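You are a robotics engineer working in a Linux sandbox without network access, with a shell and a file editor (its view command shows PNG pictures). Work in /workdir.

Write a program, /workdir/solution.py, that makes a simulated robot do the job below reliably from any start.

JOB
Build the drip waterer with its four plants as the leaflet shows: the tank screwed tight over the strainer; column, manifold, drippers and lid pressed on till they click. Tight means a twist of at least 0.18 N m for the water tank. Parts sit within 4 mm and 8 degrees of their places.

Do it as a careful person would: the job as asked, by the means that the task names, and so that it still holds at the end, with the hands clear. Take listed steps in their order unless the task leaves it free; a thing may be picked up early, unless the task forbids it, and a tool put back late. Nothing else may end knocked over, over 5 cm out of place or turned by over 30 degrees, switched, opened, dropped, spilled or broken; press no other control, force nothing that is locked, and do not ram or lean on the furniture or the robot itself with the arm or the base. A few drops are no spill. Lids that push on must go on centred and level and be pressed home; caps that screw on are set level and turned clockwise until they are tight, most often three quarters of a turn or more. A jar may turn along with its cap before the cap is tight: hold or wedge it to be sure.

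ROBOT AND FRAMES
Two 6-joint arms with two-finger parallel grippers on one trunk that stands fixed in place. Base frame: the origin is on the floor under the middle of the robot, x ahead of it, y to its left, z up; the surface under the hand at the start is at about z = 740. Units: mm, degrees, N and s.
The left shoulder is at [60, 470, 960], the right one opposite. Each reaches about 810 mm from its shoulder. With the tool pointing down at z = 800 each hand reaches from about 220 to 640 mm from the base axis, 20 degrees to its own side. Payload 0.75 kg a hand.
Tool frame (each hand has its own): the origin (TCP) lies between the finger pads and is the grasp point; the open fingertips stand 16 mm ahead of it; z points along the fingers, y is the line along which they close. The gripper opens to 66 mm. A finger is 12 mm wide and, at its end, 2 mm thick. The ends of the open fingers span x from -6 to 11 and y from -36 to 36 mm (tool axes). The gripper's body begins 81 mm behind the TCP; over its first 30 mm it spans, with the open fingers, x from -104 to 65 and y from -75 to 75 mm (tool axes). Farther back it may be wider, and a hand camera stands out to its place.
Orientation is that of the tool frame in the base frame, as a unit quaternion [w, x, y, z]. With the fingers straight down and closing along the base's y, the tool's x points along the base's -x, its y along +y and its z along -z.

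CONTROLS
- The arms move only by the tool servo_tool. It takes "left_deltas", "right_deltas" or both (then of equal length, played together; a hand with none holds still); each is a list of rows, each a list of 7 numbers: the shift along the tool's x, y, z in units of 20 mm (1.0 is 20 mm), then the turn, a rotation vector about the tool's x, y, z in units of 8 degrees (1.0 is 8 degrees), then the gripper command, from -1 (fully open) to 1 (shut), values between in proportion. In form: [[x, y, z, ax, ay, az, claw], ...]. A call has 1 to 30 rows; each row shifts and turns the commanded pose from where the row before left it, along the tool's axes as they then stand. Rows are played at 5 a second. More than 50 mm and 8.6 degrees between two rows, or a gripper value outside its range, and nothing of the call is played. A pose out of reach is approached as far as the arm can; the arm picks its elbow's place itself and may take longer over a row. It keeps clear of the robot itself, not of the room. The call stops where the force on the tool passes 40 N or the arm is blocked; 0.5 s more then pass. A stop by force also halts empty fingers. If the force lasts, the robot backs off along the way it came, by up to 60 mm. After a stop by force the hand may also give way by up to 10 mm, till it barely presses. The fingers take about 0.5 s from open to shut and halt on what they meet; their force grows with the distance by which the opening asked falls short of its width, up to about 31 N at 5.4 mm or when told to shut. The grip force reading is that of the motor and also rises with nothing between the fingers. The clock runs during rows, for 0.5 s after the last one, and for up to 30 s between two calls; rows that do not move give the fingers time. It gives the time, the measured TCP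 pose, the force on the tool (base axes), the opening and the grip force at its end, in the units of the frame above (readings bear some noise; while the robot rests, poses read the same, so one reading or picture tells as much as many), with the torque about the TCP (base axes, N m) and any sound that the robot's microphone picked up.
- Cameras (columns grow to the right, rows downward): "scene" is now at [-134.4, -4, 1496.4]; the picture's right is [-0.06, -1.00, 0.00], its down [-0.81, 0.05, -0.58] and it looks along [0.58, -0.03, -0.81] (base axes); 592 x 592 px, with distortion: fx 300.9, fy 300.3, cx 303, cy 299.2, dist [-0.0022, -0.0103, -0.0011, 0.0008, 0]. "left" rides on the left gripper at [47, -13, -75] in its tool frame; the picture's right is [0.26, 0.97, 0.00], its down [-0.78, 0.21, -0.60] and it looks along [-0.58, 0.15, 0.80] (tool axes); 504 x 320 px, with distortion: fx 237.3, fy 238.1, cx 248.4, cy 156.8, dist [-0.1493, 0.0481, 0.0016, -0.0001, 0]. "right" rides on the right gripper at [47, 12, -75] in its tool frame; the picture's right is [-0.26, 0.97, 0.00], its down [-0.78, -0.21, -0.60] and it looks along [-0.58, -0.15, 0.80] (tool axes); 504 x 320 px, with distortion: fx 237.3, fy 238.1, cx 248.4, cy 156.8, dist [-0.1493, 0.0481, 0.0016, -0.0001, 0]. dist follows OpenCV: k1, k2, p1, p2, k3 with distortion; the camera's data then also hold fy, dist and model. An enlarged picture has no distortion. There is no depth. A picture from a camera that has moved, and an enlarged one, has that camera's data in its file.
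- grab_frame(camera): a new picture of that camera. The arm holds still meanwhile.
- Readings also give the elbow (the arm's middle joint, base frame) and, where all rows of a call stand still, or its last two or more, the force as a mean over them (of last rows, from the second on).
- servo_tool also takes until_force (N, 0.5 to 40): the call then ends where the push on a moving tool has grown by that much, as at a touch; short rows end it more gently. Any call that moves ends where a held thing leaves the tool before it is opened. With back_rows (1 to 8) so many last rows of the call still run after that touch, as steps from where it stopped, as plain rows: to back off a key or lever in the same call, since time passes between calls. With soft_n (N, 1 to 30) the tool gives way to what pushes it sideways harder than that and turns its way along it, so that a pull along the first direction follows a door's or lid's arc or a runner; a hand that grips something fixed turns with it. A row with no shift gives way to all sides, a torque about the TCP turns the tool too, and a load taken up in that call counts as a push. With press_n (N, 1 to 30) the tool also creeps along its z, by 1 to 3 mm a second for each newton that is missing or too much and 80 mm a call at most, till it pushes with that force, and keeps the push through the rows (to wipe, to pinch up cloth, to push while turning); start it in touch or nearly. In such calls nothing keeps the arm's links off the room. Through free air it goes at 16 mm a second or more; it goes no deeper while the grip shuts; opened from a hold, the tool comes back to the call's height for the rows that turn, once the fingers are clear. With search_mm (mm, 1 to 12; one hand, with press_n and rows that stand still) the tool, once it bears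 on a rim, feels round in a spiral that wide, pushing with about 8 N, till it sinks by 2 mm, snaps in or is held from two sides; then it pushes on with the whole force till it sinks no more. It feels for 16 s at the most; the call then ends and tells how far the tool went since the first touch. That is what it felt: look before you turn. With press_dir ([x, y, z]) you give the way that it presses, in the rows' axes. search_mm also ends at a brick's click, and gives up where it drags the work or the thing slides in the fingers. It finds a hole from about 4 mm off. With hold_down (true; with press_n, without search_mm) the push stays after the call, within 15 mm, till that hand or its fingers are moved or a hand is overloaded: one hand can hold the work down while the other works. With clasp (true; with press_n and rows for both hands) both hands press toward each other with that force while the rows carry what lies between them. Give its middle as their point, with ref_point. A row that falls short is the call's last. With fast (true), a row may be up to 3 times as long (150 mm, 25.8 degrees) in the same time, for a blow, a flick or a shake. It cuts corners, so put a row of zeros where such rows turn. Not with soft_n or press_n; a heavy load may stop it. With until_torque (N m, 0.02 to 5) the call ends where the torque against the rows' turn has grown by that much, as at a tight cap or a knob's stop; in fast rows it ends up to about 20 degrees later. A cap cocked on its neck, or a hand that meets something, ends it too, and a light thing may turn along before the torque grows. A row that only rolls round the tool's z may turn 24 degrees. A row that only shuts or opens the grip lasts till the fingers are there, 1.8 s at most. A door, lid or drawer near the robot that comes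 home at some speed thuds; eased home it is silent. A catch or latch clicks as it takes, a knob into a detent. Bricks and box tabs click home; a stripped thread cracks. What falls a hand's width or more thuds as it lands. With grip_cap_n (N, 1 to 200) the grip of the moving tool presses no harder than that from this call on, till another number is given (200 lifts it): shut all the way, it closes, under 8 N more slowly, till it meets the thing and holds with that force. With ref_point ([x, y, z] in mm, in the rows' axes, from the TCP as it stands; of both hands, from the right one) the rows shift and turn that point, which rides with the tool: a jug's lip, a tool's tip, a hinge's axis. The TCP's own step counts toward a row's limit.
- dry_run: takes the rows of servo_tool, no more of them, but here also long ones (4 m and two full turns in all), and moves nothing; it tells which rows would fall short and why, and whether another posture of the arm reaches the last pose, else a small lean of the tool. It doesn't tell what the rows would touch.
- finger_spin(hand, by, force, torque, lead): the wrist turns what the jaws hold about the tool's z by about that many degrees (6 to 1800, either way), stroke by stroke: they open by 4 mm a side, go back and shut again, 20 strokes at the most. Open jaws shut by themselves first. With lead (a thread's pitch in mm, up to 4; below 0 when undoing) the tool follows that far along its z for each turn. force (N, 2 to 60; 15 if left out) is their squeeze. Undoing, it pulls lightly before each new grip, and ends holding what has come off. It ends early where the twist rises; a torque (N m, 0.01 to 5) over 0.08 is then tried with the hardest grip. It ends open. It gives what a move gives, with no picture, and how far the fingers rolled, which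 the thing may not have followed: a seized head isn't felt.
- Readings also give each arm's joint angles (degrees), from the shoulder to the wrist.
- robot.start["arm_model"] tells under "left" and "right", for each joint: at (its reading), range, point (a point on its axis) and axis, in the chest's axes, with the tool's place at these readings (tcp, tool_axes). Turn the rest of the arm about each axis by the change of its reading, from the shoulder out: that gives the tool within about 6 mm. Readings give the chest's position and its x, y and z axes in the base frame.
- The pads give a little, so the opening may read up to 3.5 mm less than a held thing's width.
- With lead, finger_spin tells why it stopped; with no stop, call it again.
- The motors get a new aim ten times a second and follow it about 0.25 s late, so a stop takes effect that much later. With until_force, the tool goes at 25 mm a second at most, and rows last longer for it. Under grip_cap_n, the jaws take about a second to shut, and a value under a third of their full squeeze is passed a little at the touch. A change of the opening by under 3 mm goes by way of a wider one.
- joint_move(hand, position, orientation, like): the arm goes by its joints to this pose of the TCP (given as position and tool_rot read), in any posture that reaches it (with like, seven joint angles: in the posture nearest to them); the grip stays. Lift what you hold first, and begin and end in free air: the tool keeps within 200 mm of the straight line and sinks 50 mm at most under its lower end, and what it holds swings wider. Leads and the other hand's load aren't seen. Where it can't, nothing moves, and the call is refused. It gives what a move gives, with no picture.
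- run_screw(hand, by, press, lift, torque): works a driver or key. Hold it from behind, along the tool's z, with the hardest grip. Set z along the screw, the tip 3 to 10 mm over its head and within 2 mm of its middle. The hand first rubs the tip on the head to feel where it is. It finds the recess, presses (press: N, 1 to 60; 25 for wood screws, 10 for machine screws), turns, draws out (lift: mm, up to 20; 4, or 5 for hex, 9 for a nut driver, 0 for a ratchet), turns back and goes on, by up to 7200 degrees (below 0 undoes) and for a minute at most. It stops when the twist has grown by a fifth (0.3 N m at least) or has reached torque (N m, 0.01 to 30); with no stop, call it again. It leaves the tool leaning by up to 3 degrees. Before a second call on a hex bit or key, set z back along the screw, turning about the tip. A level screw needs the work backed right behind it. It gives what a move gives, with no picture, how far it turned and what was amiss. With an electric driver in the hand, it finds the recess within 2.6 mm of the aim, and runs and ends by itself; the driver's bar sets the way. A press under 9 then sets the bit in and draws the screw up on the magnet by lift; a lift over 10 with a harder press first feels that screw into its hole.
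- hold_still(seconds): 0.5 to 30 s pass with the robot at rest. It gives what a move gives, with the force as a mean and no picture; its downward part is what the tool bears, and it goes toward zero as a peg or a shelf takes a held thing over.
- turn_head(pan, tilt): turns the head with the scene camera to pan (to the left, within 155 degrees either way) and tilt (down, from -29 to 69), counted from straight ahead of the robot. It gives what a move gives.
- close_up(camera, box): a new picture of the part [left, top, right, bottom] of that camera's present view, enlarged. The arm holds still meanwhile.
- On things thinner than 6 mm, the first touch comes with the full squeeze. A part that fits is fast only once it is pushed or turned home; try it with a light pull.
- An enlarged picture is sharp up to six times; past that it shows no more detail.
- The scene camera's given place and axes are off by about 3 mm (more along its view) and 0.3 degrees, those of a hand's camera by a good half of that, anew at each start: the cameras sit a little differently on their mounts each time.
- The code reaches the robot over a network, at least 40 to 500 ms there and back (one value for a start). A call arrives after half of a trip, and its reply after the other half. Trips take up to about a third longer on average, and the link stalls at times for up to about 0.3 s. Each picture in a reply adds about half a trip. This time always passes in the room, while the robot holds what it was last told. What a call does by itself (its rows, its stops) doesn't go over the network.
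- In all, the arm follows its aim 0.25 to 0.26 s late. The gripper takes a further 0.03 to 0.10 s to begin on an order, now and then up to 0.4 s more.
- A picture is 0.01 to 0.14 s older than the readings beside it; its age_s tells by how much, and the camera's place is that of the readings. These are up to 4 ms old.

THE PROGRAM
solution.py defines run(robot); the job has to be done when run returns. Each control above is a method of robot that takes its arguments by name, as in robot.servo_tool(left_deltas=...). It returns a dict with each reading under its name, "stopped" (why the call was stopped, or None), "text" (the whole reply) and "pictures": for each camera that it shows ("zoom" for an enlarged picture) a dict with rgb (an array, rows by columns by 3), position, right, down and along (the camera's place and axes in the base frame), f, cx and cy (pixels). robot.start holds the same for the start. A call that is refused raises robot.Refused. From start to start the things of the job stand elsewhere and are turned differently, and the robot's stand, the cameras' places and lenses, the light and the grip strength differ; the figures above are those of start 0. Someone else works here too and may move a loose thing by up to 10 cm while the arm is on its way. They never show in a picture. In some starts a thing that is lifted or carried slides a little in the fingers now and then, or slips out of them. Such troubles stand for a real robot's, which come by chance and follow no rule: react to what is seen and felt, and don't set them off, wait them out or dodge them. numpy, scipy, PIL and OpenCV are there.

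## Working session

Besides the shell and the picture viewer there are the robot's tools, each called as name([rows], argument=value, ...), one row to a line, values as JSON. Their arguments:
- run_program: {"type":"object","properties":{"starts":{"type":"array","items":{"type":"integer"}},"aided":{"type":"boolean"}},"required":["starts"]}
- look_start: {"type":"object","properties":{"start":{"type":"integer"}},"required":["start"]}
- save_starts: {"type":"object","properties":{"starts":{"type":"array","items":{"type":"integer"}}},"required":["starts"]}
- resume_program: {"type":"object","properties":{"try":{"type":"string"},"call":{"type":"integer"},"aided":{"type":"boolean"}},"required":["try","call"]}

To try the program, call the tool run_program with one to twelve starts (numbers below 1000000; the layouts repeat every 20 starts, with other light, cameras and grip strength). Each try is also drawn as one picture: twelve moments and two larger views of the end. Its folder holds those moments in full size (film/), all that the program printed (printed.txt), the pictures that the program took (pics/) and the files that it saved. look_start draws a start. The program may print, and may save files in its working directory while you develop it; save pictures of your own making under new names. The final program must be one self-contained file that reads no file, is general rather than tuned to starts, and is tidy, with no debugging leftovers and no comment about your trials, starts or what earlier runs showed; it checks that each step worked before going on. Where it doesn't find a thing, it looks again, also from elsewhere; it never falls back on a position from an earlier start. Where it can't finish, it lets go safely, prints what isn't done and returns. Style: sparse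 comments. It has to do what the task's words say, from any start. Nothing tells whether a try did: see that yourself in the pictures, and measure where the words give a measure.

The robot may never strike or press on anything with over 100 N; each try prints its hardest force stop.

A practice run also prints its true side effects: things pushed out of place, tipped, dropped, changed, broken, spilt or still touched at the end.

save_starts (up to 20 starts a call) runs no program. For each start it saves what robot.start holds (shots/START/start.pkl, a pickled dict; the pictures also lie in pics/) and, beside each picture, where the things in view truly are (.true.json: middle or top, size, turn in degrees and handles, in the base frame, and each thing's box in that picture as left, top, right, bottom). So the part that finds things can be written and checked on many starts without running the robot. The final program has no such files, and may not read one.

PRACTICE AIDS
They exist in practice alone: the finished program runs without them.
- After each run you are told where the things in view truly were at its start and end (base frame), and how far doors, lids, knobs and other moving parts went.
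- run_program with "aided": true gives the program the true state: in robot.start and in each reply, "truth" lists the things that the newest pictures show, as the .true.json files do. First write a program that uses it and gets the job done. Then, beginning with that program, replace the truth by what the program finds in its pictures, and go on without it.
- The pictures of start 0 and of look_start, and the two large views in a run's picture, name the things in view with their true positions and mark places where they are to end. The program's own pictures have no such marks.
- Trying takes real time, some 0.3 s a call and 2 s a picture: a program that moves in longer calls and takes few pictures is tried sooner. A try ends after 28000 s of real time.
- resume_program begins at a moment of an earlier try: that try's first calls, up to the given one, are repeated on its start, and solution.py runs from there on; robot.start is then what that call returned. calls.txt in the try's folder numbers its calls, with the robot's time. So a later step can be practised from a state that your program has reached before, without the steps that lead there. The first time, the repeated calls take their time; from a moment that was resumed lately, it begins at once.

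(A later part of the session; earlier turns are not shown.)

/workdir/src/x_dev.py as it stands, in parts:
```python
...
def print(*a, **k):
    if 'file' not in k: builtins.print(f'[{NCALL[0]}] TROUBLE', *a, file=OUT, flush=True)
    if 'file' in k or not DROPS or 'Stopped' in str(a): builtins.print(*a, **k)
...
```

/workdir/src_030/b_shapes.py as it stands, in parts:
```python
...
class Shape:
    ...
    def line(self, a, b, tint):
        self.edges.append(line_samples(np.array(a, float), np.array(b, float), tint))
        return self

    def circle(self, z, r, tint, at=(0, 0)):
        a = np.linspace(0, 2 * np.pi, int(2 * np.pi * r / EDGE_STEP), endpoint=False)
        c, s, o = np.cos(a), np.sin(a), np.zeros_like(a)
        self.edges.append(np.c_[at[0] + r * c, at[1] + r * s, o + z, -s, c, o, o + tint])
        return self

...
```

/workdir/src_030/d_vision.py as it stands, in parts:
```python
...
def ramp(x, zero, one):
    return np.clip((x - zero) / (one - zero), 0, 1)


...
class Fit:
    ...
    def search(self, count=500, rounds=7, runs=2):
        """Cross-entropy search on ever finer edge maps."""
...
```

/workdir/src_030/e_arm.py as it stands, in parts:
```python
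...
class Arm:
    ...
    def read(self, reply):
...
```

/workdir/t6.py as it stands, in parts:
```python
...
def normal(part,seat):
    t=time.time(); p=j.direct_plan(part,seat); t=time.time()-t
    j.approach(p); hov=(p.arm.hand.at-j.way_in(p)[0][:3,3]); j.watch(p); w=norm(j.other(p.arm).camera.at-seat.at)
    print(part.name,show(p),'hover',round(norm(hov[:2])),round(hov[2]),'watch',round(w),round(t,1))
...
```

```bash
cd /workdir; for f in runs/02[456789]*/log.txt runs/03[02]*/log.txt; do echo -n "$(basename $(dirname $f)) "; grep -B1 "FEEL True" $f | tail -2 | cut -c1-200 | sed 's/.*F \[/F [/; s/.*FEEL True//' | tr '\n' ' '; echo; done
```

```text
024_start18 F [-13. -20.   2.] 0.49 gap 51.5  [ 0.01 -0.01  0.   -0.03 -0.07  0.13  0.15  0.2   0.15  0.23  0.25  0.29  0.27  0.27] 
024_start19 F [17. 10. -3.] 0.56 gap 51.5  [0.25 0.21 0.2  0.25 0.29 0.33 0.31] 
024_start20 F [-6. -8. -1.] 0.61 gap 51.2  [0.1  0.22 0.21 0.27 0.32 0.22 0.32 0.28 0.55] 
024_start21 F [-10. -14.  -0.] 0.58 gap 52.9  [-0.04  0.01  0.02  0.02  0.11  0.17  0.34] 
024_start22 F [20. 12. -3.] 0.64 gap 51.2  [0.37] 
024_start23 F [22. 16. -2.] 0.49 gap 51.6  [0.3] 
025_start24 F [18. 11.  0.] 0.57 gap 51.2  [0.31] 
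025_start25 
025_start26 F [16. 12.  1.] 0.45 gap 51.9  [-0.08  0.16  0.18  0.2   0.29  0.3   0.33] 
025_start27 F [-14. -18.   3.] 0.53 gap 52.2  [ 0.   -0.02  0.02  0.    0.07  0.18  0.27  0.23  0.28  0.33] 
025_start28 F [-12. -16.   3.] 0.48 gap 52.4  [-0.02  0.04 -0.01  0.08  0.19  0.22  0.21  0.24  0.25  0.29  0.28] 
025_start29 F [-10. -15.   2.] 0.52 gap 51.1  [ 0.01 -0.02  0.01  0.07  0.13  0.17  0.2   0.22  0.23  0.25  0.28  0.28  0.28] 
025_start30 F [-11. -16.   3.] 0.55 gap 52.7  [-0.01 -0.03  0.02 -0.01  0.05  0.15  0.16  0.16  0.17  0.26  0.27  0.34] 
025_start31 F [ -6. -11.   2.] 0.67 gap 51.8  [ 0.03  0.02  0.01 -0.02  0.09  0.11  0.24  0.27  0.23  0.32] 
026_start32 F [15. 11.  0.] 0.81 gap 51.4  [0.13 0.19 0.21 0.2  0.05 0.32 0.28 0.73] 
026_start33 F [18. 13.  1.] 0.5 gap 51.6  [0.18 0.25 0.26 0.28 0.3 ] 
026_start34 F [21. 14.  0.] 0.58 gap 51.5  [0.28 0.31] 
026_start35 F [-12. -15.   5.] 0.53 gap 51.1  [ 0.01 -0.39  0.08  0.01  0.05  0.15  0.22  0.24  0.24  0.25  0.27  0.31] 
026_start36 F [20. 15.  0.] 0.49 gap 51.5  [0.15 0.2  0.21 0.22 0.28 0.26 0.29] 
026_start37 F [13. 11. -2.] 0.4 gap 51.2  [0.12 0.2  0.24 0.14 0.27 0.28 0.31] 
026_start38 F [-10. -15.   5.] 0.76 gap 51.2  [0.04 0.02 0.05 0.14 0.2  0.15 0.23 0.2  0.26 0.24 0.29 0.23 0.3  0.58] 
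026_start39 F [18. 11. -0.] 0.59 gap 52.3  [0.29 0.25 0.32] 
027_start25 F [12.  7. -0.] 0.54 gap 51.3  [0.24 0.22 0.22 0.28 0.3  0.31] 
027_start38 F [-11. -15.   4.] 0.51 gap 51.2  [0.   0.01 0.04 0.1  0.16 0.21 0.18 0.19 0.24 0.25 0.26 0.29 0.29] 
028_start20 F [18. 11.  0.] 0.57 gap 51.5  [0.32 0.3 ] 
028_start21 F [20. 14.  1.] 0.65 gap 51.5  [0.38] 
028_start22 F [15. 10.  2.] 0.57 gap 51.8  [0.21 0.22 0.27 0.25 0.35] 
028_start23 F [17. 13.  2.] 0.48 gap 51.6  [0.23 0.26 0.24 0.25 0.28 0.31] 
028_start24 F [-13. -19.   6.] 0.58 gap 51.4  [ 0.   -0.02 -0.01  0.    0.11  0.21  0.23  0.27  0.29  0.33] 
028_start26 F [-15. -22.   4.] 0.94 gap 51.7  [0.08 0.02 0.01 0.04 0.1  0.07 0.31 0.67] 
029_start20 
030_start27 F [ -9. -13.   3.] 0.48 gap 52.2  [-0.02  0.08  0.01  0.    0.09  0.15  0.19  0.2   0.27  0.29  0.27] 
030_start28 F [20. 14. -0.] 0.53 gap 51.5  [0.28 0.28 0.3 ] 
030_start29 F [-13. -18.   3.] 0.55 gap 51.8  [ 0.01 -0.01  0.01  0.03  0.07  0.15  0.17  0.21  0.22  0.21  0.26  0.27  0.28] 
030_start30 
030_start31 F [-11. -18.   5.] 0.6 gap 51.4  [-0.04 -0.01 -0.04  0.05  0.13  0.11  0.2   0.21  0.23  0.3   0.28] 
030_start33 F [-13. -19.   5.] 0.58 gap 51.8  [-0.02 -0.    0.01  0.    0.05  0.16  0.23  0.26  0.22  0.25  0.28  0.27  0.28] 
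032_start42 F [ -9. -15.   5.] 0.54 gap 52.7 M [ 0.54 -0.07] head 27.3  [ 0.02 -0.07 -0.04  0.05  0.15  0.2   0.23  0.24  0.28  0.34] 
```

resume_program(try="031_start42", call=676)

```text
start 42: the program ran to its end; ended at 1149 s after 0 calls; force stops 0; side effects: drip tank is still touched; picture: runs/035_start42/film.png
truly, at the start (base frame, mm): potted jade plant middle [475.0, 350.0, 783.0], turned -90.0 degrees; potted jade plant middle [475.0, 270.0, 783.0], turned -90.0 degrees; potted jade plant middle [575.0, 350.0, 783.0], turned -90.0 degrees; potted jade plant middle [575.0, 270.0, 783.0], turned -90.0 degrees; yellow strainer middle [380.0, -435.0, 778.0], turned -97.0 degrees; square column middle [525.0, 195.0, 797.0], turned -90.0 degrees; cross manifold middle [541.0, -394.0, 768.0], turned -97.0 degrees; red dripper middle [404.0, -236.0, 772.0], turned -97.0 degrees; red dripper middle [398.0, -286.0, 772.0], turned -97.0 degrees; red dripper middle [392.0, -335.0, 772.0], turned -97.0 degrees; red dripper middle [386.0, -385.0, 772.0], turned -97.0 degrees; water tank middle [613.0, -262.0, 789.0], turned -97.0 degrees; tank lid middle [494.0, -247.0, 763.0], turned -97.0 degrees; waterer parts board middle [501.0, -349.0, 758.0], turned -97.0 degrees; waterer base middle [525.0, -15.0, 757.0], turned -90.0 degrees
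truly, at the end (base frame, mm): potted jade plant middle [524.0, -84.0, 786.0], turned -36.0 degrees; potted jade plant middle [595.0, -15.0, 786.0], turned -83.0 degrees; potted jade plant middle [456.0, -14.0, 786.0], turned -65.0 degrees; potted jade plant middle [525.0, 55.0, 786.0], turned -50.0 degrees; yellow strainer middle [525.0, -14.0, 875.0], turned -138.0 degrees; square column middle [525.0, -14.0, 802.0], turned 178.0 degrees; cross manifold middle [525.0, -14.0, 855.0], turned -90.0 degrees; red dripper middle [455.0, -14.0, 858.0], turned -37.0 degrees; red dripper middle [524.0, -84.0, 858.0], turned -37.0 degrees; red dripper middle [525.0, 56.0, 857.0], turned -119.0 degrees; red dripper middle [595.0, -15.0, 857.0], turned -147.0 degrees; water tank middle [525.0, -14.0, 903.0], turned -39.0 degrees; tank lid middle [494.0, -247.0, 763.0], turned -97.0 degrees; waterer base middle [525.0, -14.0, 757.0], turned -90.0 degrees; waterer leaflet middle [830.0, -69.0, 873.0], turned -81.0 degrees; waterer pot board middle [525.0, 270.0, 754.0], turned -90.0 degrees
['time: 1148.6', 'right_position: [520.3, -17.0, 922.5]', 'right_tool_rot: [0.367, -0.236, 0.886, 0.157]', 'right_force: [-15.7, -20.6, 4.3]', 'right_torque: [0.52, -0.11, 0.36]', 'right_finger_gap: 51.3', 'right_grasp_force: 22.1']
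```

resume_program(try="031_start42", call=678)

```text
start 42: the program ran to its end; ended at 1151 s after 0 calls; force stops 0; side effects: drip tank is still touched; picture: runs/036_start42/film.png
truly, at the start (base frame, mm): potted jade plant middle [475.0, 350.0, 783.0], turned -90.0 degrees; potted jade plant middle [475.0, 270.0, 783.0], turned -90.0 degrees; potted jade plant middle [575.0, 350.0, 783.0], turned -90.0 degrees; potted jade plant middle [575.0, 270.0, 783.0], turned -90.0 degrees; yellow strainer middle [380.0, -435.0, 778.0], turned -97.0 degrees; square column middle [525.0, 195.0, 797.0], turned -90.0 degrees; cross manifold middle [541.0, -394.0, 768.0], turned -97.0 degrees; red dripper middle [404.0, -236.0, 772.0], turned -97.0 degrees; red dripper middle [398.0, -286.0, 772.0], turned -97.0 degrees; red dripper middle [392.0, -335.0, 772.0], turned -97.0 degrees; red dripper middle [386.0, -385.0, 772.0], turned -97.0 degrees; water tank middle [613.0, -262.0, 789.0], turned -97.0 degrees; tank lid middle [494.0, -247.0, 763.0], turned -97.0 degrees; waterer parts board middle [501.0, -349.0, 758.0], turned -97.0 degrees; waterer base middle [525.0, -15.0, 757.0], turned -90.0 degrees
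truly, at the end (base frame, mm): potted jade plant middle [524.0, -84.0, 786.0], turned -36.0 degrees; potted jade plant middle [595.0, -15.0, 786.0], turned -83.0 degrees; potted jade plant middle [456.0, -14.0, 786.0], turned -65.0 degrees; potted jade plant middle [525.0, 55.0, 786.0], turned -50.0 degrees; yellow strainer middle [526.0, -14.0, 876.0], turned -139.0 degrees; square column middle [525.0, -14.0, 803.0], turned 177.0 degrees; cross manifold middle [525.0, -14.0, 856.0], turned -91.0 degrees; red dripper middle [455.0, -13.0, 859.0], turned -38.0 degrees; red dripper middle [524.0, -84.0, 858.0], turned -38.0 degrees; red dripper middle [526.0, 56.0, 858.0], turned -119.0 degrees; red dripper middle [595.0, -16.0, 858.0], turned -148.0 degrees; water tank middle [525.0, -15.0, 903.0], turned -41.0 degrees; tank lid middle [494.0, -247.0, 763.0], turned -97.0 degrees; waterer base middle [525.0, -14.0, 757.0], turned -90.0 degrees; waterer leaflet middle [830.0, -69.0, 873.0], turned -81.0 degrees; waterer pot board middle [525.0, 270.0, 754.0], turned -90.0 degrees
['time: 1150.6', 'right_position: [519.9, -17.2, 923.0]', 'right_tool_rot: [0.37, -0.216, 0.891, 0.151]', 'right_force: [1.2, 0.0, 2.1]', 'right_torque: [-0.38, 0.44, -0.16]', 'right_finger_gap: 51.3', 'right_grasp_force: 22.1', 'heard: pop']
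```

```bash
cd /workdir && cat > solution.py <<'E'
def show(s):
    print([l.split(': ')[1] for l in s['text'].split('\n') if l.startswith(('heard', 'right_p', 'right_fo', 'right_to', 'time'))])
def run(robot):
    show(robot.start)
    for k in range(4):
        show(robot.hold_still(seconds=0.5))
E
ls runs/032_start42/*.pkl | tail -5
```

```text
runs/032_start42/state_374.pkl
runs/032_start42/state_410.pkl
runs/032_start42/state_454.pkl
runs/032_start42/state_676.pkl
runs/032_start42/state_76.pkl
```

resume_program(try="031_start42", call=677)

```text
start 42: the program ran to its end; ended at 1154 s after 4 calls; force stops 0; side effects: drip tank is still touched; picture: runs/037_start42/film.png
truly, at the start (base frame, mm): potted jade plant middle [475.0, 350.0, 783.0], turned -90.0 degrees; potted jade plant middle [475.0, 270.0, 783.0], turned -90.0 degrees; potted jade plant middle [575.0, 350.0, 783.0], turned -90.0 degrees; potted jade plant middle [575.0, 270.0, 783.0], turned -90.0 degrees; yellow strainer middle [380.0, -435.0, 778.0], turned -97.0 degrees; square column middle [525.0, 195.0, 797.0], turned -90.0 degrees; cross manifold middle [541.0, -394.0, 768.0], turned -97.0 degrees; red dripper middle [404.0, -236.0, 772.0], turned -97.0 degrees; red dripper middle [398.0, -286.0, 772.0], turned -97.0 degrees; red dripper middle [392.0, -335.0, 772.0], turned -97.0 degrees; red dripper middle [386.0, -385.0, 772.0], turned -97.0 degrees; water tank middle [613.0, -262.0, 789.0], turned -97.0 degrees; tank lid middle [494.0, -247.0, 763.0], turned -97.0 degrees; waterer parts board middle [501.0, -349.0, 758.0], turned -97.0 degrees; waterer base middle [525.0, -15.0, 757.0], turned -90.0 degrees
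truly, at the end (base frame, mm): potted jade plant middle [524.0, -84.0, 786.0], turned -36.0 degrees; potted jade plant middle [595.0, -15.0, 786.0], turned -83.0 degrees; potted jade plant middle [456.0, -14.0, 786.0], turned -65.0 degrees; potted jade plant middle [525.0, 55.0, 786.0], turned -50.0 degrees; yellow strainer middle [525.0, -14.0, 875.0], turned -138.0 degrees; square column middle [525.0, -14.0, 802.0], turned 178.0 degrees; cross manifold middle [525.0, -14.0, 855.0], turned -90.0 degrees; red dripper middle [455.0, -14.0, 857.0], turned -37.0 degrees; red dripper middle [524.0, -84.0, 858.0], turned -37.0 degrees; red dripper middle [525.0, 56.0, 858.0], turned -119.0 degrees; red dripper middle [595.0, -15.0, 858.0], turned -147.0 degrees; water tank middle [525.0, -14.0, 903.0], turned -41.0 degrees; tank lid middle [494.0, -247.0, 763.0], turned -97.0 degrees; waterer base middle [525.0, -14.0, 757.0], turned -90.0 degrees; waterer leaflet middle [830.0, -69.0, 873.0], turned -81.0 degrees; waterer pot board middle [525.0, 270.0, 754.0], turned -90.0 degrees
['1149.6', '[519.1, -17.1, 922.6]', '[0.368, -0.221, 0.891, 0.15]', '[0.2, -3.9, -7.4]', '[0.6, -0.14, 0.43]']
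['1150.7', '[519.1, -17.1, 922.6]', '[0.368, -0.221, 0.891, 0.15]', '[-0.4, -3.4, -8.1]', '[0.53, -0.09, 0.42]']
['1151.8', '[519.1, -17.1, 922.5]', '[0.368, -0.221, 0.891, 0.15]', '[-0.6, -3.2, -7.0]', '[0.55, -0.03, 0.42]']
['1152.9', '[519.1, -17.1, 922.5]', '[0.368, -0.221, 0.891, 0.15]', '[0.2, -3.3, -7.1]', '[0.5, -0.06, 0.44]']
['1154.0', '[519.1, -17.1, 922.5]', '[0.368, -0.221, 0.891, 0.15]', '[1.1, -1.7, -8.2]', '[0.48, -0.04, 0.45]']
```

```bash
cd /workdir && cat > solution.py <<'E'
import numpy as np
from scipy.spatial.transform import Rotation
def show(t, s):
    print(t, [l.split(': ')[1] for l in s['text'].split('\n') if l.startswith(('heard', 'right_p', 'right_fo', 'right_tor'))])
    return 'pop' in s['text']
def run(robot):
    w,x,y,z = robot.start['right_tool_rot']; R = Rotation.from_quat([x,y,z,w]).as_matrix()
    zero=[0,0,0,0,0,0,1]
    if show('zero', robot.servo_tool(right_deltas=[zero]*2)): return
    for k in range(1,16):
        if show(f'up {2*k}', robot.servo_tool(right_deltas=[[*map(float,R.T@[0,0,2]/20),0,0,0,1], zero])): return
E
```

```text
(no output)
```

resume_program(try="031_start42", call=677)

```text
start 42: the program ran to its end; ended at 1162 s after 12 calls; force stops 0; side effects: drip tank is still touched; picture: runs/038_start42/film.png
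truly, at the start (base frame, mm): potted jade plant middle [475.0, 350.0, 783.0], turned -90.0 degrees; potted jade plant middle [475.0, 270.0, 783.0], turned -90.0 degrees; potted jade plant middle [575.0, 350.0, 783.0], turned -90.0 degrees; potted jade plant middle [575.0, 270.0, 783.0], turned -90.0 degrees; yellow strainer middle [380.0, -435.0, 778.0], turned -97.0 degrees; square column middle [525.0, 195.0, 797.0], turned -90.0 degrees; cross manifold middle [541.0, -394.0, 768.0], turned -97.0 degrees; red dripper middle [404.0, -236.0, 772.0], turned -97.0 degrees; red dripper middle [398.0, -286.0, 772.0], turned -97.0 degrees; red dripper middle [392.0, -335.0, 772.0], turned -97.0 degrees; red dripper middle [386.0, -385.0, 772.0], turned -97.0 degrees; water tank middle [613.0, -262.0, 789.0], turned -97.0 degrees; tank lid middle [494.0, -247.0, 763.0], turned -97.0 degrees; waterer parts board middle [501.0, -349.0, 758.0], turned -97.0 degrees; waterer base middle [525.0, -15.0, 757.0], turned -90.0 degrees
truly, at the end (base frame, mm): potted jade plant middle [524.0, -85.0, 786.0], turned -36.0 degrees; potted jade plant middle [595.0, -16.0, 786.0], turned -83.0 degrees; potted jade plant middle [456.0, -15.0, 786.0], turned -66.0 degrees; potted jade plant middle [526.0, 54.0, 786.0], turned -51.0 degrees; yellow strainer middle [524.0, -16.0, 883.0], turned -142.0 degrees; square column middle [525.0, -15.0, 802.0], turned 178.0 degrees; cross manifold middle [525.0, -15.0, 863.0], turned -91.0 degrees; red dripper middle [455.0, -14.0, 863.0], turned -38.0 degrees; red dripper middle [524.0, -85.0, 864.0], turned -38.0 degrees; red dripper middle [526.0, 55.0, 867.0], turned -119.0 degrees; red dripper middle [595.0, -16.0, 868.0], turned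 -148.0 degrees; water tank middle [523.0, -16.0, 910.0], turned -41.0 degrees; tank lid middle [494.0, -247.0, 763.0], turned -97.0 degrees; waterer base middle [525.0, -15.0, 757.0], turned -91.0 degrees; waterer leaflet middle [830.0, -69.0, 873.0], turned -81.0 degrees; waterer pot board middle [525.0, 270.0, 754.0], turned -90.0 degrees
zero ['[519.1, -17.1, 922.6]', '[-0.4, -3.4, -8.1]', '[0.54, -0.09, 0.42]']
up 2 ['[519.0, -17.2, 922.6]', '[-0.6, -4.4, -10.2]', '[0.48, -0.28, 0.54]']
up 4 ['[518.9, -17.3, 922.7]', '[-2.2, -5.1, -12.0]', '[0.5, -0.31, 0.46]']
up 6 ['[518.8, -17.4, 922.8]', '[-2.1, -3.9, -11.6]', '[0.49, -0.38, 0.35]']
up 8 ['[518.6, -17.7, 922.8]', '[-0.4, -1.7, -14.0]', '[0.43, -0.42, 0.21]']
up 10 ['[518.5, -18.1, 923.2]', '[-1.7, -3.1, -14.2]', '[0.4, -0.41, 0.19]']
up 12 ['[518.3, -18.2, 923.3]', '[-1.4, -2.8, -15.2]', '[0.39, -0.41, 0.17]']
up 14 ['[518.3, -18.4, 923.5]', '[1.0, -1.5, -15.0]', '[0.38, -0.43, 0.19]']
up 16 ['[518.1, -18.5, 923.7]', '[0.6, -2.3, -16.5]', '[0.44, -0.41, 0.17]']
up 18 ['[517.9, -18.7, 923.9]', '[0.5, -0.6, -16.9]', '[0.4, -0.41, 0.19]']
up 20 ['[517.6, -19.1, 924.4]', '[-2.1, -3.8, -17.4]', '[0.42, -0.39, 0.14]']
up 22 ['[517.7, -18.8, 930.7]', '[-1.0, -1.2, -11.4]', '[0.25, -0.25, 0.11]', 'pop']
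```

```bash
cd /workdir && cat > solution.py <<'E'
import numpy as np
from scipy.spatial.transform import Rotation
def show(t, s):
    print(t, [l.split(': ')[1] for l in s['text'].split('\n') if l.startswith(('heard', 'right_p', 'right_fo', 'right_to'))])
    return 'pop' in s['text']
def run(robot):
    w,x,y,z = robot.start['right_tool_rot']; R = Rotation.from_quat([x,y,z,w]).as_matrix()
    zero=[0,0,0,0,0,0,1]
    print(robot.start['right_joint angles'])
    for k in range(1,13):
        if show(f'cw {k*.3:.1f}', robot.servo_tool(right_deltas=[[0,0,0,*map(float,R.T@[0,0,-.3]/8),1], zero])): return
E
```

```text
(no output)
```

resume_program(try="031_start42", call=677)

```text
start 42: the program ran to its end; ended at 1153 s after 3 calls; force stops 0; side effects: drip tank is still touched; picture: runs/039_start42/film.png
truly, at the start (base frame, mm): potted jade plant middle [475.0, 350.0, 783.0], turned -90.0 degrees; potted jade plant middle [475.0, 270.0, 783.0], turned -90.0 degrees; potted jade plant middle [575.0, 350.0, 783.0], turned -90.0 degrees; potted jade plant middle [575.0, 270.0, 783.0], turned -90.0 degrees; yellow strainer middle [380.0, -435.0, 778.0], turned -97.0 degrees; square column middle [525.0, 195.0, 797.0], turned -90.0 degrees; cross manifold middle [541.0, -394.0, 768.0], turned -97.0 degrees; red dripper middle [404.0, -236.0, 772.0], turned -97.0 degrees; red dripper middle [398.0, -286.0, 772.0], turned -97.0 degrees; red dripper middle [392.0, -335.0, 772.0], turned -97.0 degrees; red dripper middle [386.0, -385.0, 772.0], turned -97.0 degrees; water tank middle [613.0, -262.0, 789.0], turned -97.0 degrees; tank lid middle [494.0, -247.0, 763.0], turned -97.0 degrees; waterer parts board middle [501.0, -349.0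, 758.0], turned -97.0 degrees; waterer base middle [525.0, -15.0, 757.0], turned -90.0 degrees
truly, at the end (base frame, mm): potted jade plant middle [524.0, -84.0, 786.0], turned -36.0 degrees; potted jade plant middle [595.0, -15.0, 786.0], turned -83.0 degrees; potted jade plant middle [456.0, -14.0, 786.0], turned -65.0 degrees; potted jade plant middle [525.0, 55.0, 786.0], turned -50.0 degrees; yellow strainer middle [525.0, -15.0, 877.0], turned -139.0 degrees; square column middle [525.0, -15.0, 803.0], turned 177.0 degrees; cross manifold middle [525.0, -15.0, 856.0], turned -91.0 degrees; red dripper middle [455.0, -13.0, 859.0], turned -38.0 degrees; red dripper middle [524.0, -85.0, 859.0], turned -38.0 degrees; red dripper middle [526.0, 55.0, 859.0], turned -120.0 degrees; red dripper middle [595.0, -16.0, 859.0], turned -148.0 degrees; water tank middle [525.0, -15.0, 904.0], turned -42.0 degrees; tank lid middle [494.0, -247.0, 763.0], turned -97.0 degrees; waterer base middle [525.0, -14.0, 757.0], turned -90.0 degrees; waterer leaflet middle [830.0, -69.0, 873.0], turned -81.0 degrees; waterer pot board middle [525.0, 270.0, 754.0], turned -90.0 degrees
[47.0, 35.4, 0.0, 76.3, -20.2, 23.3, 34.3]
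cw 0.3 ['[519.1, -17.1, 922.6]', '[0.368, -0.221, 0.891, 0.15]', '[-0.2, -3.3, -7.0]', '[0.55, -0.09, 0.44]']
cw 0.6 ['[518.9, -17.2, 922.5]', '[0.367, -0.219, 0.891, 0.15]', '[-6.6, -10.2, -10.5]', '[0.65, -0.17, 0.46]']
cw 0.9 ['[519.6, -17.5, 923.6]', '[0.368, -0.213, 0.893, 0.15]', '[-2.5, -5.3, -6.5]', '[0.29, -0.1, 0.18]', 'pop']
```

```bash
cd /workdir && cat > t23.py <<'E'
import glob,re,numpy as np,pickle,cv2
np.set_printoptions(suppress=True,precision=2,linewidth=220)
R={}
for f in sorted(glob.glob('runs/02[5-8]*/log.txt')+glob.glob('runs/03[02]*/log.txt')+glob.glob('runs/024_start18/log.txt')+glob.glob('runs/024_start20/log.txt')):
    L=open(f).read().split('\n'); last=0; base=0; pts=[]; first=True
    for i,l in enumerate(L):
        if 'FEEL' not in l: continue
        ex=[float(x) for x in re.search(r'FEEL \w+ \[(.*)\]',l).group(1).split()]
        if first: ex=ex[1:]; first=False
        P=[x for x in L[i-len(ex):i]]
        done=0
        for e,p in zip(ex,P):
            done+=1 if last>0.12 else 4-done%4; last=e
            m=re.search(r'F \[(.*?)\] (\S+) gap',p)
            if not m: continue
            pts.append((base+done,done,e,float(m.group(2)),*[float(x) for x in m.group(1).split()]))
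        if 'False' in l and done!=32: print('odd',f,done)
        base+=32
    if pts: R[f.split('/')[1]]=np.array(pts)
pickle.dump(R,open('ramp.pkl','wb'))
im=np.full((1000,1500,3),255,'uint8'); res=[]
for slope in (.008,.009,.010,.011,.012,.013):
    tot=0
    for k,p in R.items():
        a=(p[:,0]-p[-1,0])*1.875; ok=(a>-70)&(p[:,2]<.45)
        tot+=min(np.minimum(abs(p[ok,2]-np.maximum(0,e+slope*a[ok])),.08).sum() for e in np.arange(.1,.45,.002))
    print(slope,tot)
slope=.0105
for k,p in R.items():
    a=(p[:,0]-p[-1,0])*1.875; ok=(a>-70)&(p[:,2]<.45)
    e=min(np.arange(.1,.45,.002),key=lambda e:(np.minimum(abs(p[ok,2]-np.maximum(0,e+slope*a[ok])),.08)**2).sum())
    print(k,'end %.3f'%e,'HARD' if p[-1,2]>.45 else '', 'done',p[-1,1], 'Fz min',p[ok,6].min())
    for q,x in zip(p[a>-70],a[a>-70]):
        t=e+slope*x
        cv2.circle(im,(int(700+t*2000),int(400-q[2]*1000)),3,(0,0,255) if p[-1,2]>.45 else (0,0,0),-1)
        if t>.05 and q[2]<.45: cv2.circle(im,(int(50+q[1]*42),int(750-(q[2]-t)*1500)),3,(255,0,0),-1); res.append(q[2]-t)
for t in (0,.1,.18,.3): cv2.line(im,(0,int(400-t*1000)),(1500,int(400-t*1000)),(0,150,0)); cv2.line(im,(int(700+t*2000),0),(int(700+t*2000),480),(0,150,0))
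for t in (-.1,-.05,0,.05,.1): cv2.line(im,(0,int(750-t*1500)),(1500,int(750-t*1500)),(0,150,0))
print(np.std(res), np.median(np.abs(res))*1.48)
cv2.imwrite('/tmp/ramp.png',im)
E
python t23.py
```

```text
0.008 12.289
0.009 11.2525
0.01 10.364749999999999
0.011 9.825249999999999
0.012 9.7235
0.013 9.942250000000001
024_start18 end 0.294  done 32.0 Fz min -1.0
024_start20 end 0.338 HARD done 15.0 Fz min -4.0
025_start24 end 0.268  done 1.0 Fz min -1.0
025_start26 end 0.298  done 13.0 Fz min -2.0
025_start27 end 0.278  done 28.0 Fz min -1.0
025_start28 end 0.292  done 26.0 Fz min -2.0
025_start29 end 0.306  done 28.0 Fz min -1.0
025_start30 end 0.272  done 30.0 Fz min -1.0
025_start31 end 0.288  done 31.0 Fz min -0.0
026_start32 end 0.340 HARD done 14.0 Fz min -1.0
026_start33 end 0.280  done 8.0 Fz min 0.0
026_start34 end 0.298  done 2.0 Fz min 0.0
026_start35 end 0.292  done 30.0 Fz min -3.0
026_start36 end 0.282  done 10.0 Fz min -3.0
026_start37 end 0.306  done 13.0 Fz min -2.0
026_start38 end 0.332 HARD done 26.0 Fz min -1.0
026_start39 end 0.286  done 3.0 Fz min -2.0
027_start25 end 0.296  done 6.0 Fz min -0.0
027_start38 end 0.312  done 28.0 Fz min 0.0
028_start20 end 0.310  done 2.0 Fz min -2.0
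028_start21 end 0.286  done 1.0 Fz min -1.0
028_start22 end 0.264  done 8.0 Fz min -1.0
028_start23 end 0.302  done 6.0 Fz min 0.0
028_start24 end 0.290  done 28.0 Fz min -0.0
028_start26 end 0.300 HARD done 29.0 Fz min -0.0
030_start27 end 0.274  done 29.0 Fz min -0.0
030_start28 end 0.294  done 3.0 Fz min -1.0
030_start29 end 0.290  done 31.0 Fz min 0.0
030_start31 end 0.280  done 28.0 Fz min 2.0
030_start33 end 0.306  done 31.0 Fz min -1.0
032_start42 end 0.272  done 25.0 Fz min -1.0
0.03395674819335919 0.02663999999999978
```

View /tmp/ramp.png

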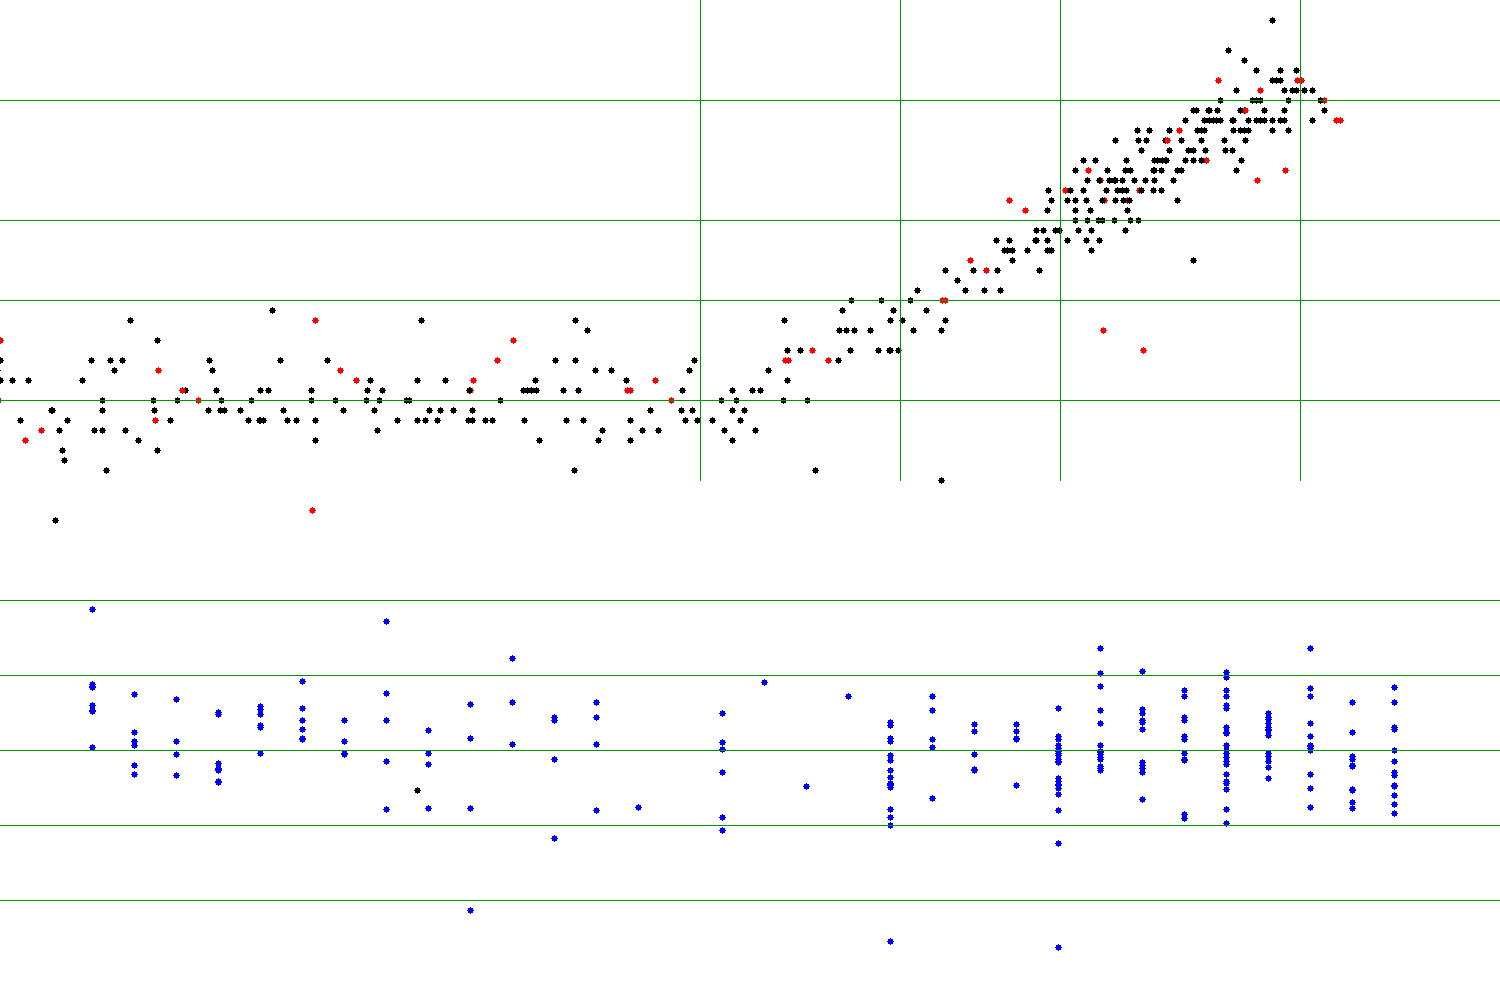

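```bash
cd /workdir && cat > t24.py <<'E'
import numpy as np,pickle
RAMP=.0115
def level(r):
    turn,twist=np.transpose(r); levels=np.arange(0,.5,.005)
    return levels[np.hypot(np.maximum(levels[:,None]+RAMP*(turn-turn[-1]),0)-twist,.03).sum(1).argmin()]
rng=np.random.default_rng(0)
def sim(rule):
    out=[]
    for _ in range(3000):
        a=0; on=rng.uniform(60,120); r=[(0,0.)]; bias=rng.normal(0,.012,40); fine=False
        while True:
            a+=1.875 if fine else 7.5; t=max(0,(a-on)*RAMP)
            if t>.32: break
            e=t+rng.normal(0,.025)+np.interp(a/7.5,range(40),bias)-(rng.random()<.02)*rng.uniform(.1,.3)+(rng.random()<.03)*rng.uniform(.03,.1)
            r.append((a,e)); stop,fine=rule(r)
            if stop: break
        out.append(t)
    out=np.array(out); return 'mean %.3f sd %.3f  <.18 %.4f <.20 %.4f  >.30 %.4f >.32 %.4f'%(out.mean(),out.std(),(out<.18).mean(),(out<.2).mean(),(out>.3).mean(),(out>.32).mean())
print('old',sim(lambda r:(np.mean([e for _,e in r[-3:]])>.27, r[-1][1]>.12)))
print('old23',sim(lambda r:(np.mean([e for _,e in r[-3:]])>.225, r[-1][1]>.12)))
for T in (.235,.245,.255):
    def rule(r):
        l=level(r); return l>T and np.median([e for _,e in r[-3:]])>.19, l>.12
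    print(T,sim(rule))
for k,p in pickle.load(open('ramp.pkl','rb')).items():
    r=[(a*1.875,e) for a,_,e,*_ in p]
    n=next((n for n in range(3,len(r)+1) if level(r[:n])>.24 and np.median([e for _,e in r[n-3:n]])>.19),None)
    print(k[-10:], None if n is None else (r[-1][0]-r[n-1][0]), 'H'*bool(p[-1,2]>.45), end='; ')
E
python t24.py
```

```text
old mean 0.303 sd 0.023  <.18 0.0000 <.20 0.0000  >.30 0.5477 >.32 0.2100
old23 mean 0.264 sd 0.028  <.18 0.0000 <.20 0.0023  >.30 0.0950 >.32 0.0620
0.235 mean 0.245 sd 0.018  <.18 0.0010 <.20 0.0060  >.30 0.0067 >.32 0.0013
0.245 mean 0.259 sd 0.016  <.18 0.0000 <.20 0.0000  >.30 0.0123 >.32 0.0043
0.255 mean 0.269 sd 0.015  <.18 0.0000 <.20 0.0000  >.30 0.0203 >.32 0.0047
24_start18 3.75 ; 24_start20 9.375 H; 25_start24 1.875 ; 25_start26 1.875 ; 25_start27 1.875 ; 25_start28 3.75 ; 25_start29 5.625 ; 25_start30 1.875 ; 25_start31 3.75 ; 26_start32 3.75 H; 26_start33 1.875 ; 26_start34 3.75 ; 26_start35 3.75 ; 26_start36 3.75 ; 26_start37 5.625 ; 26_start38 9.375 H; 26_start39 3.75 ; 27_start25 3.75 ; 27_start38 5.625 ; 28_start20 5.625 ; 28_start21 3.75 ; 28_start22 1.875 ; 28_start23 5.625 ; 28_start24 3.75 ; 28_start26 0.0 H; 30_start27 1.875 ; 30_start28 3.75 ; 30_start29 3.75 ; 30_start31 1.875 ; 30_start33 5.625 ; 32_start42 1.875 ; 
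```

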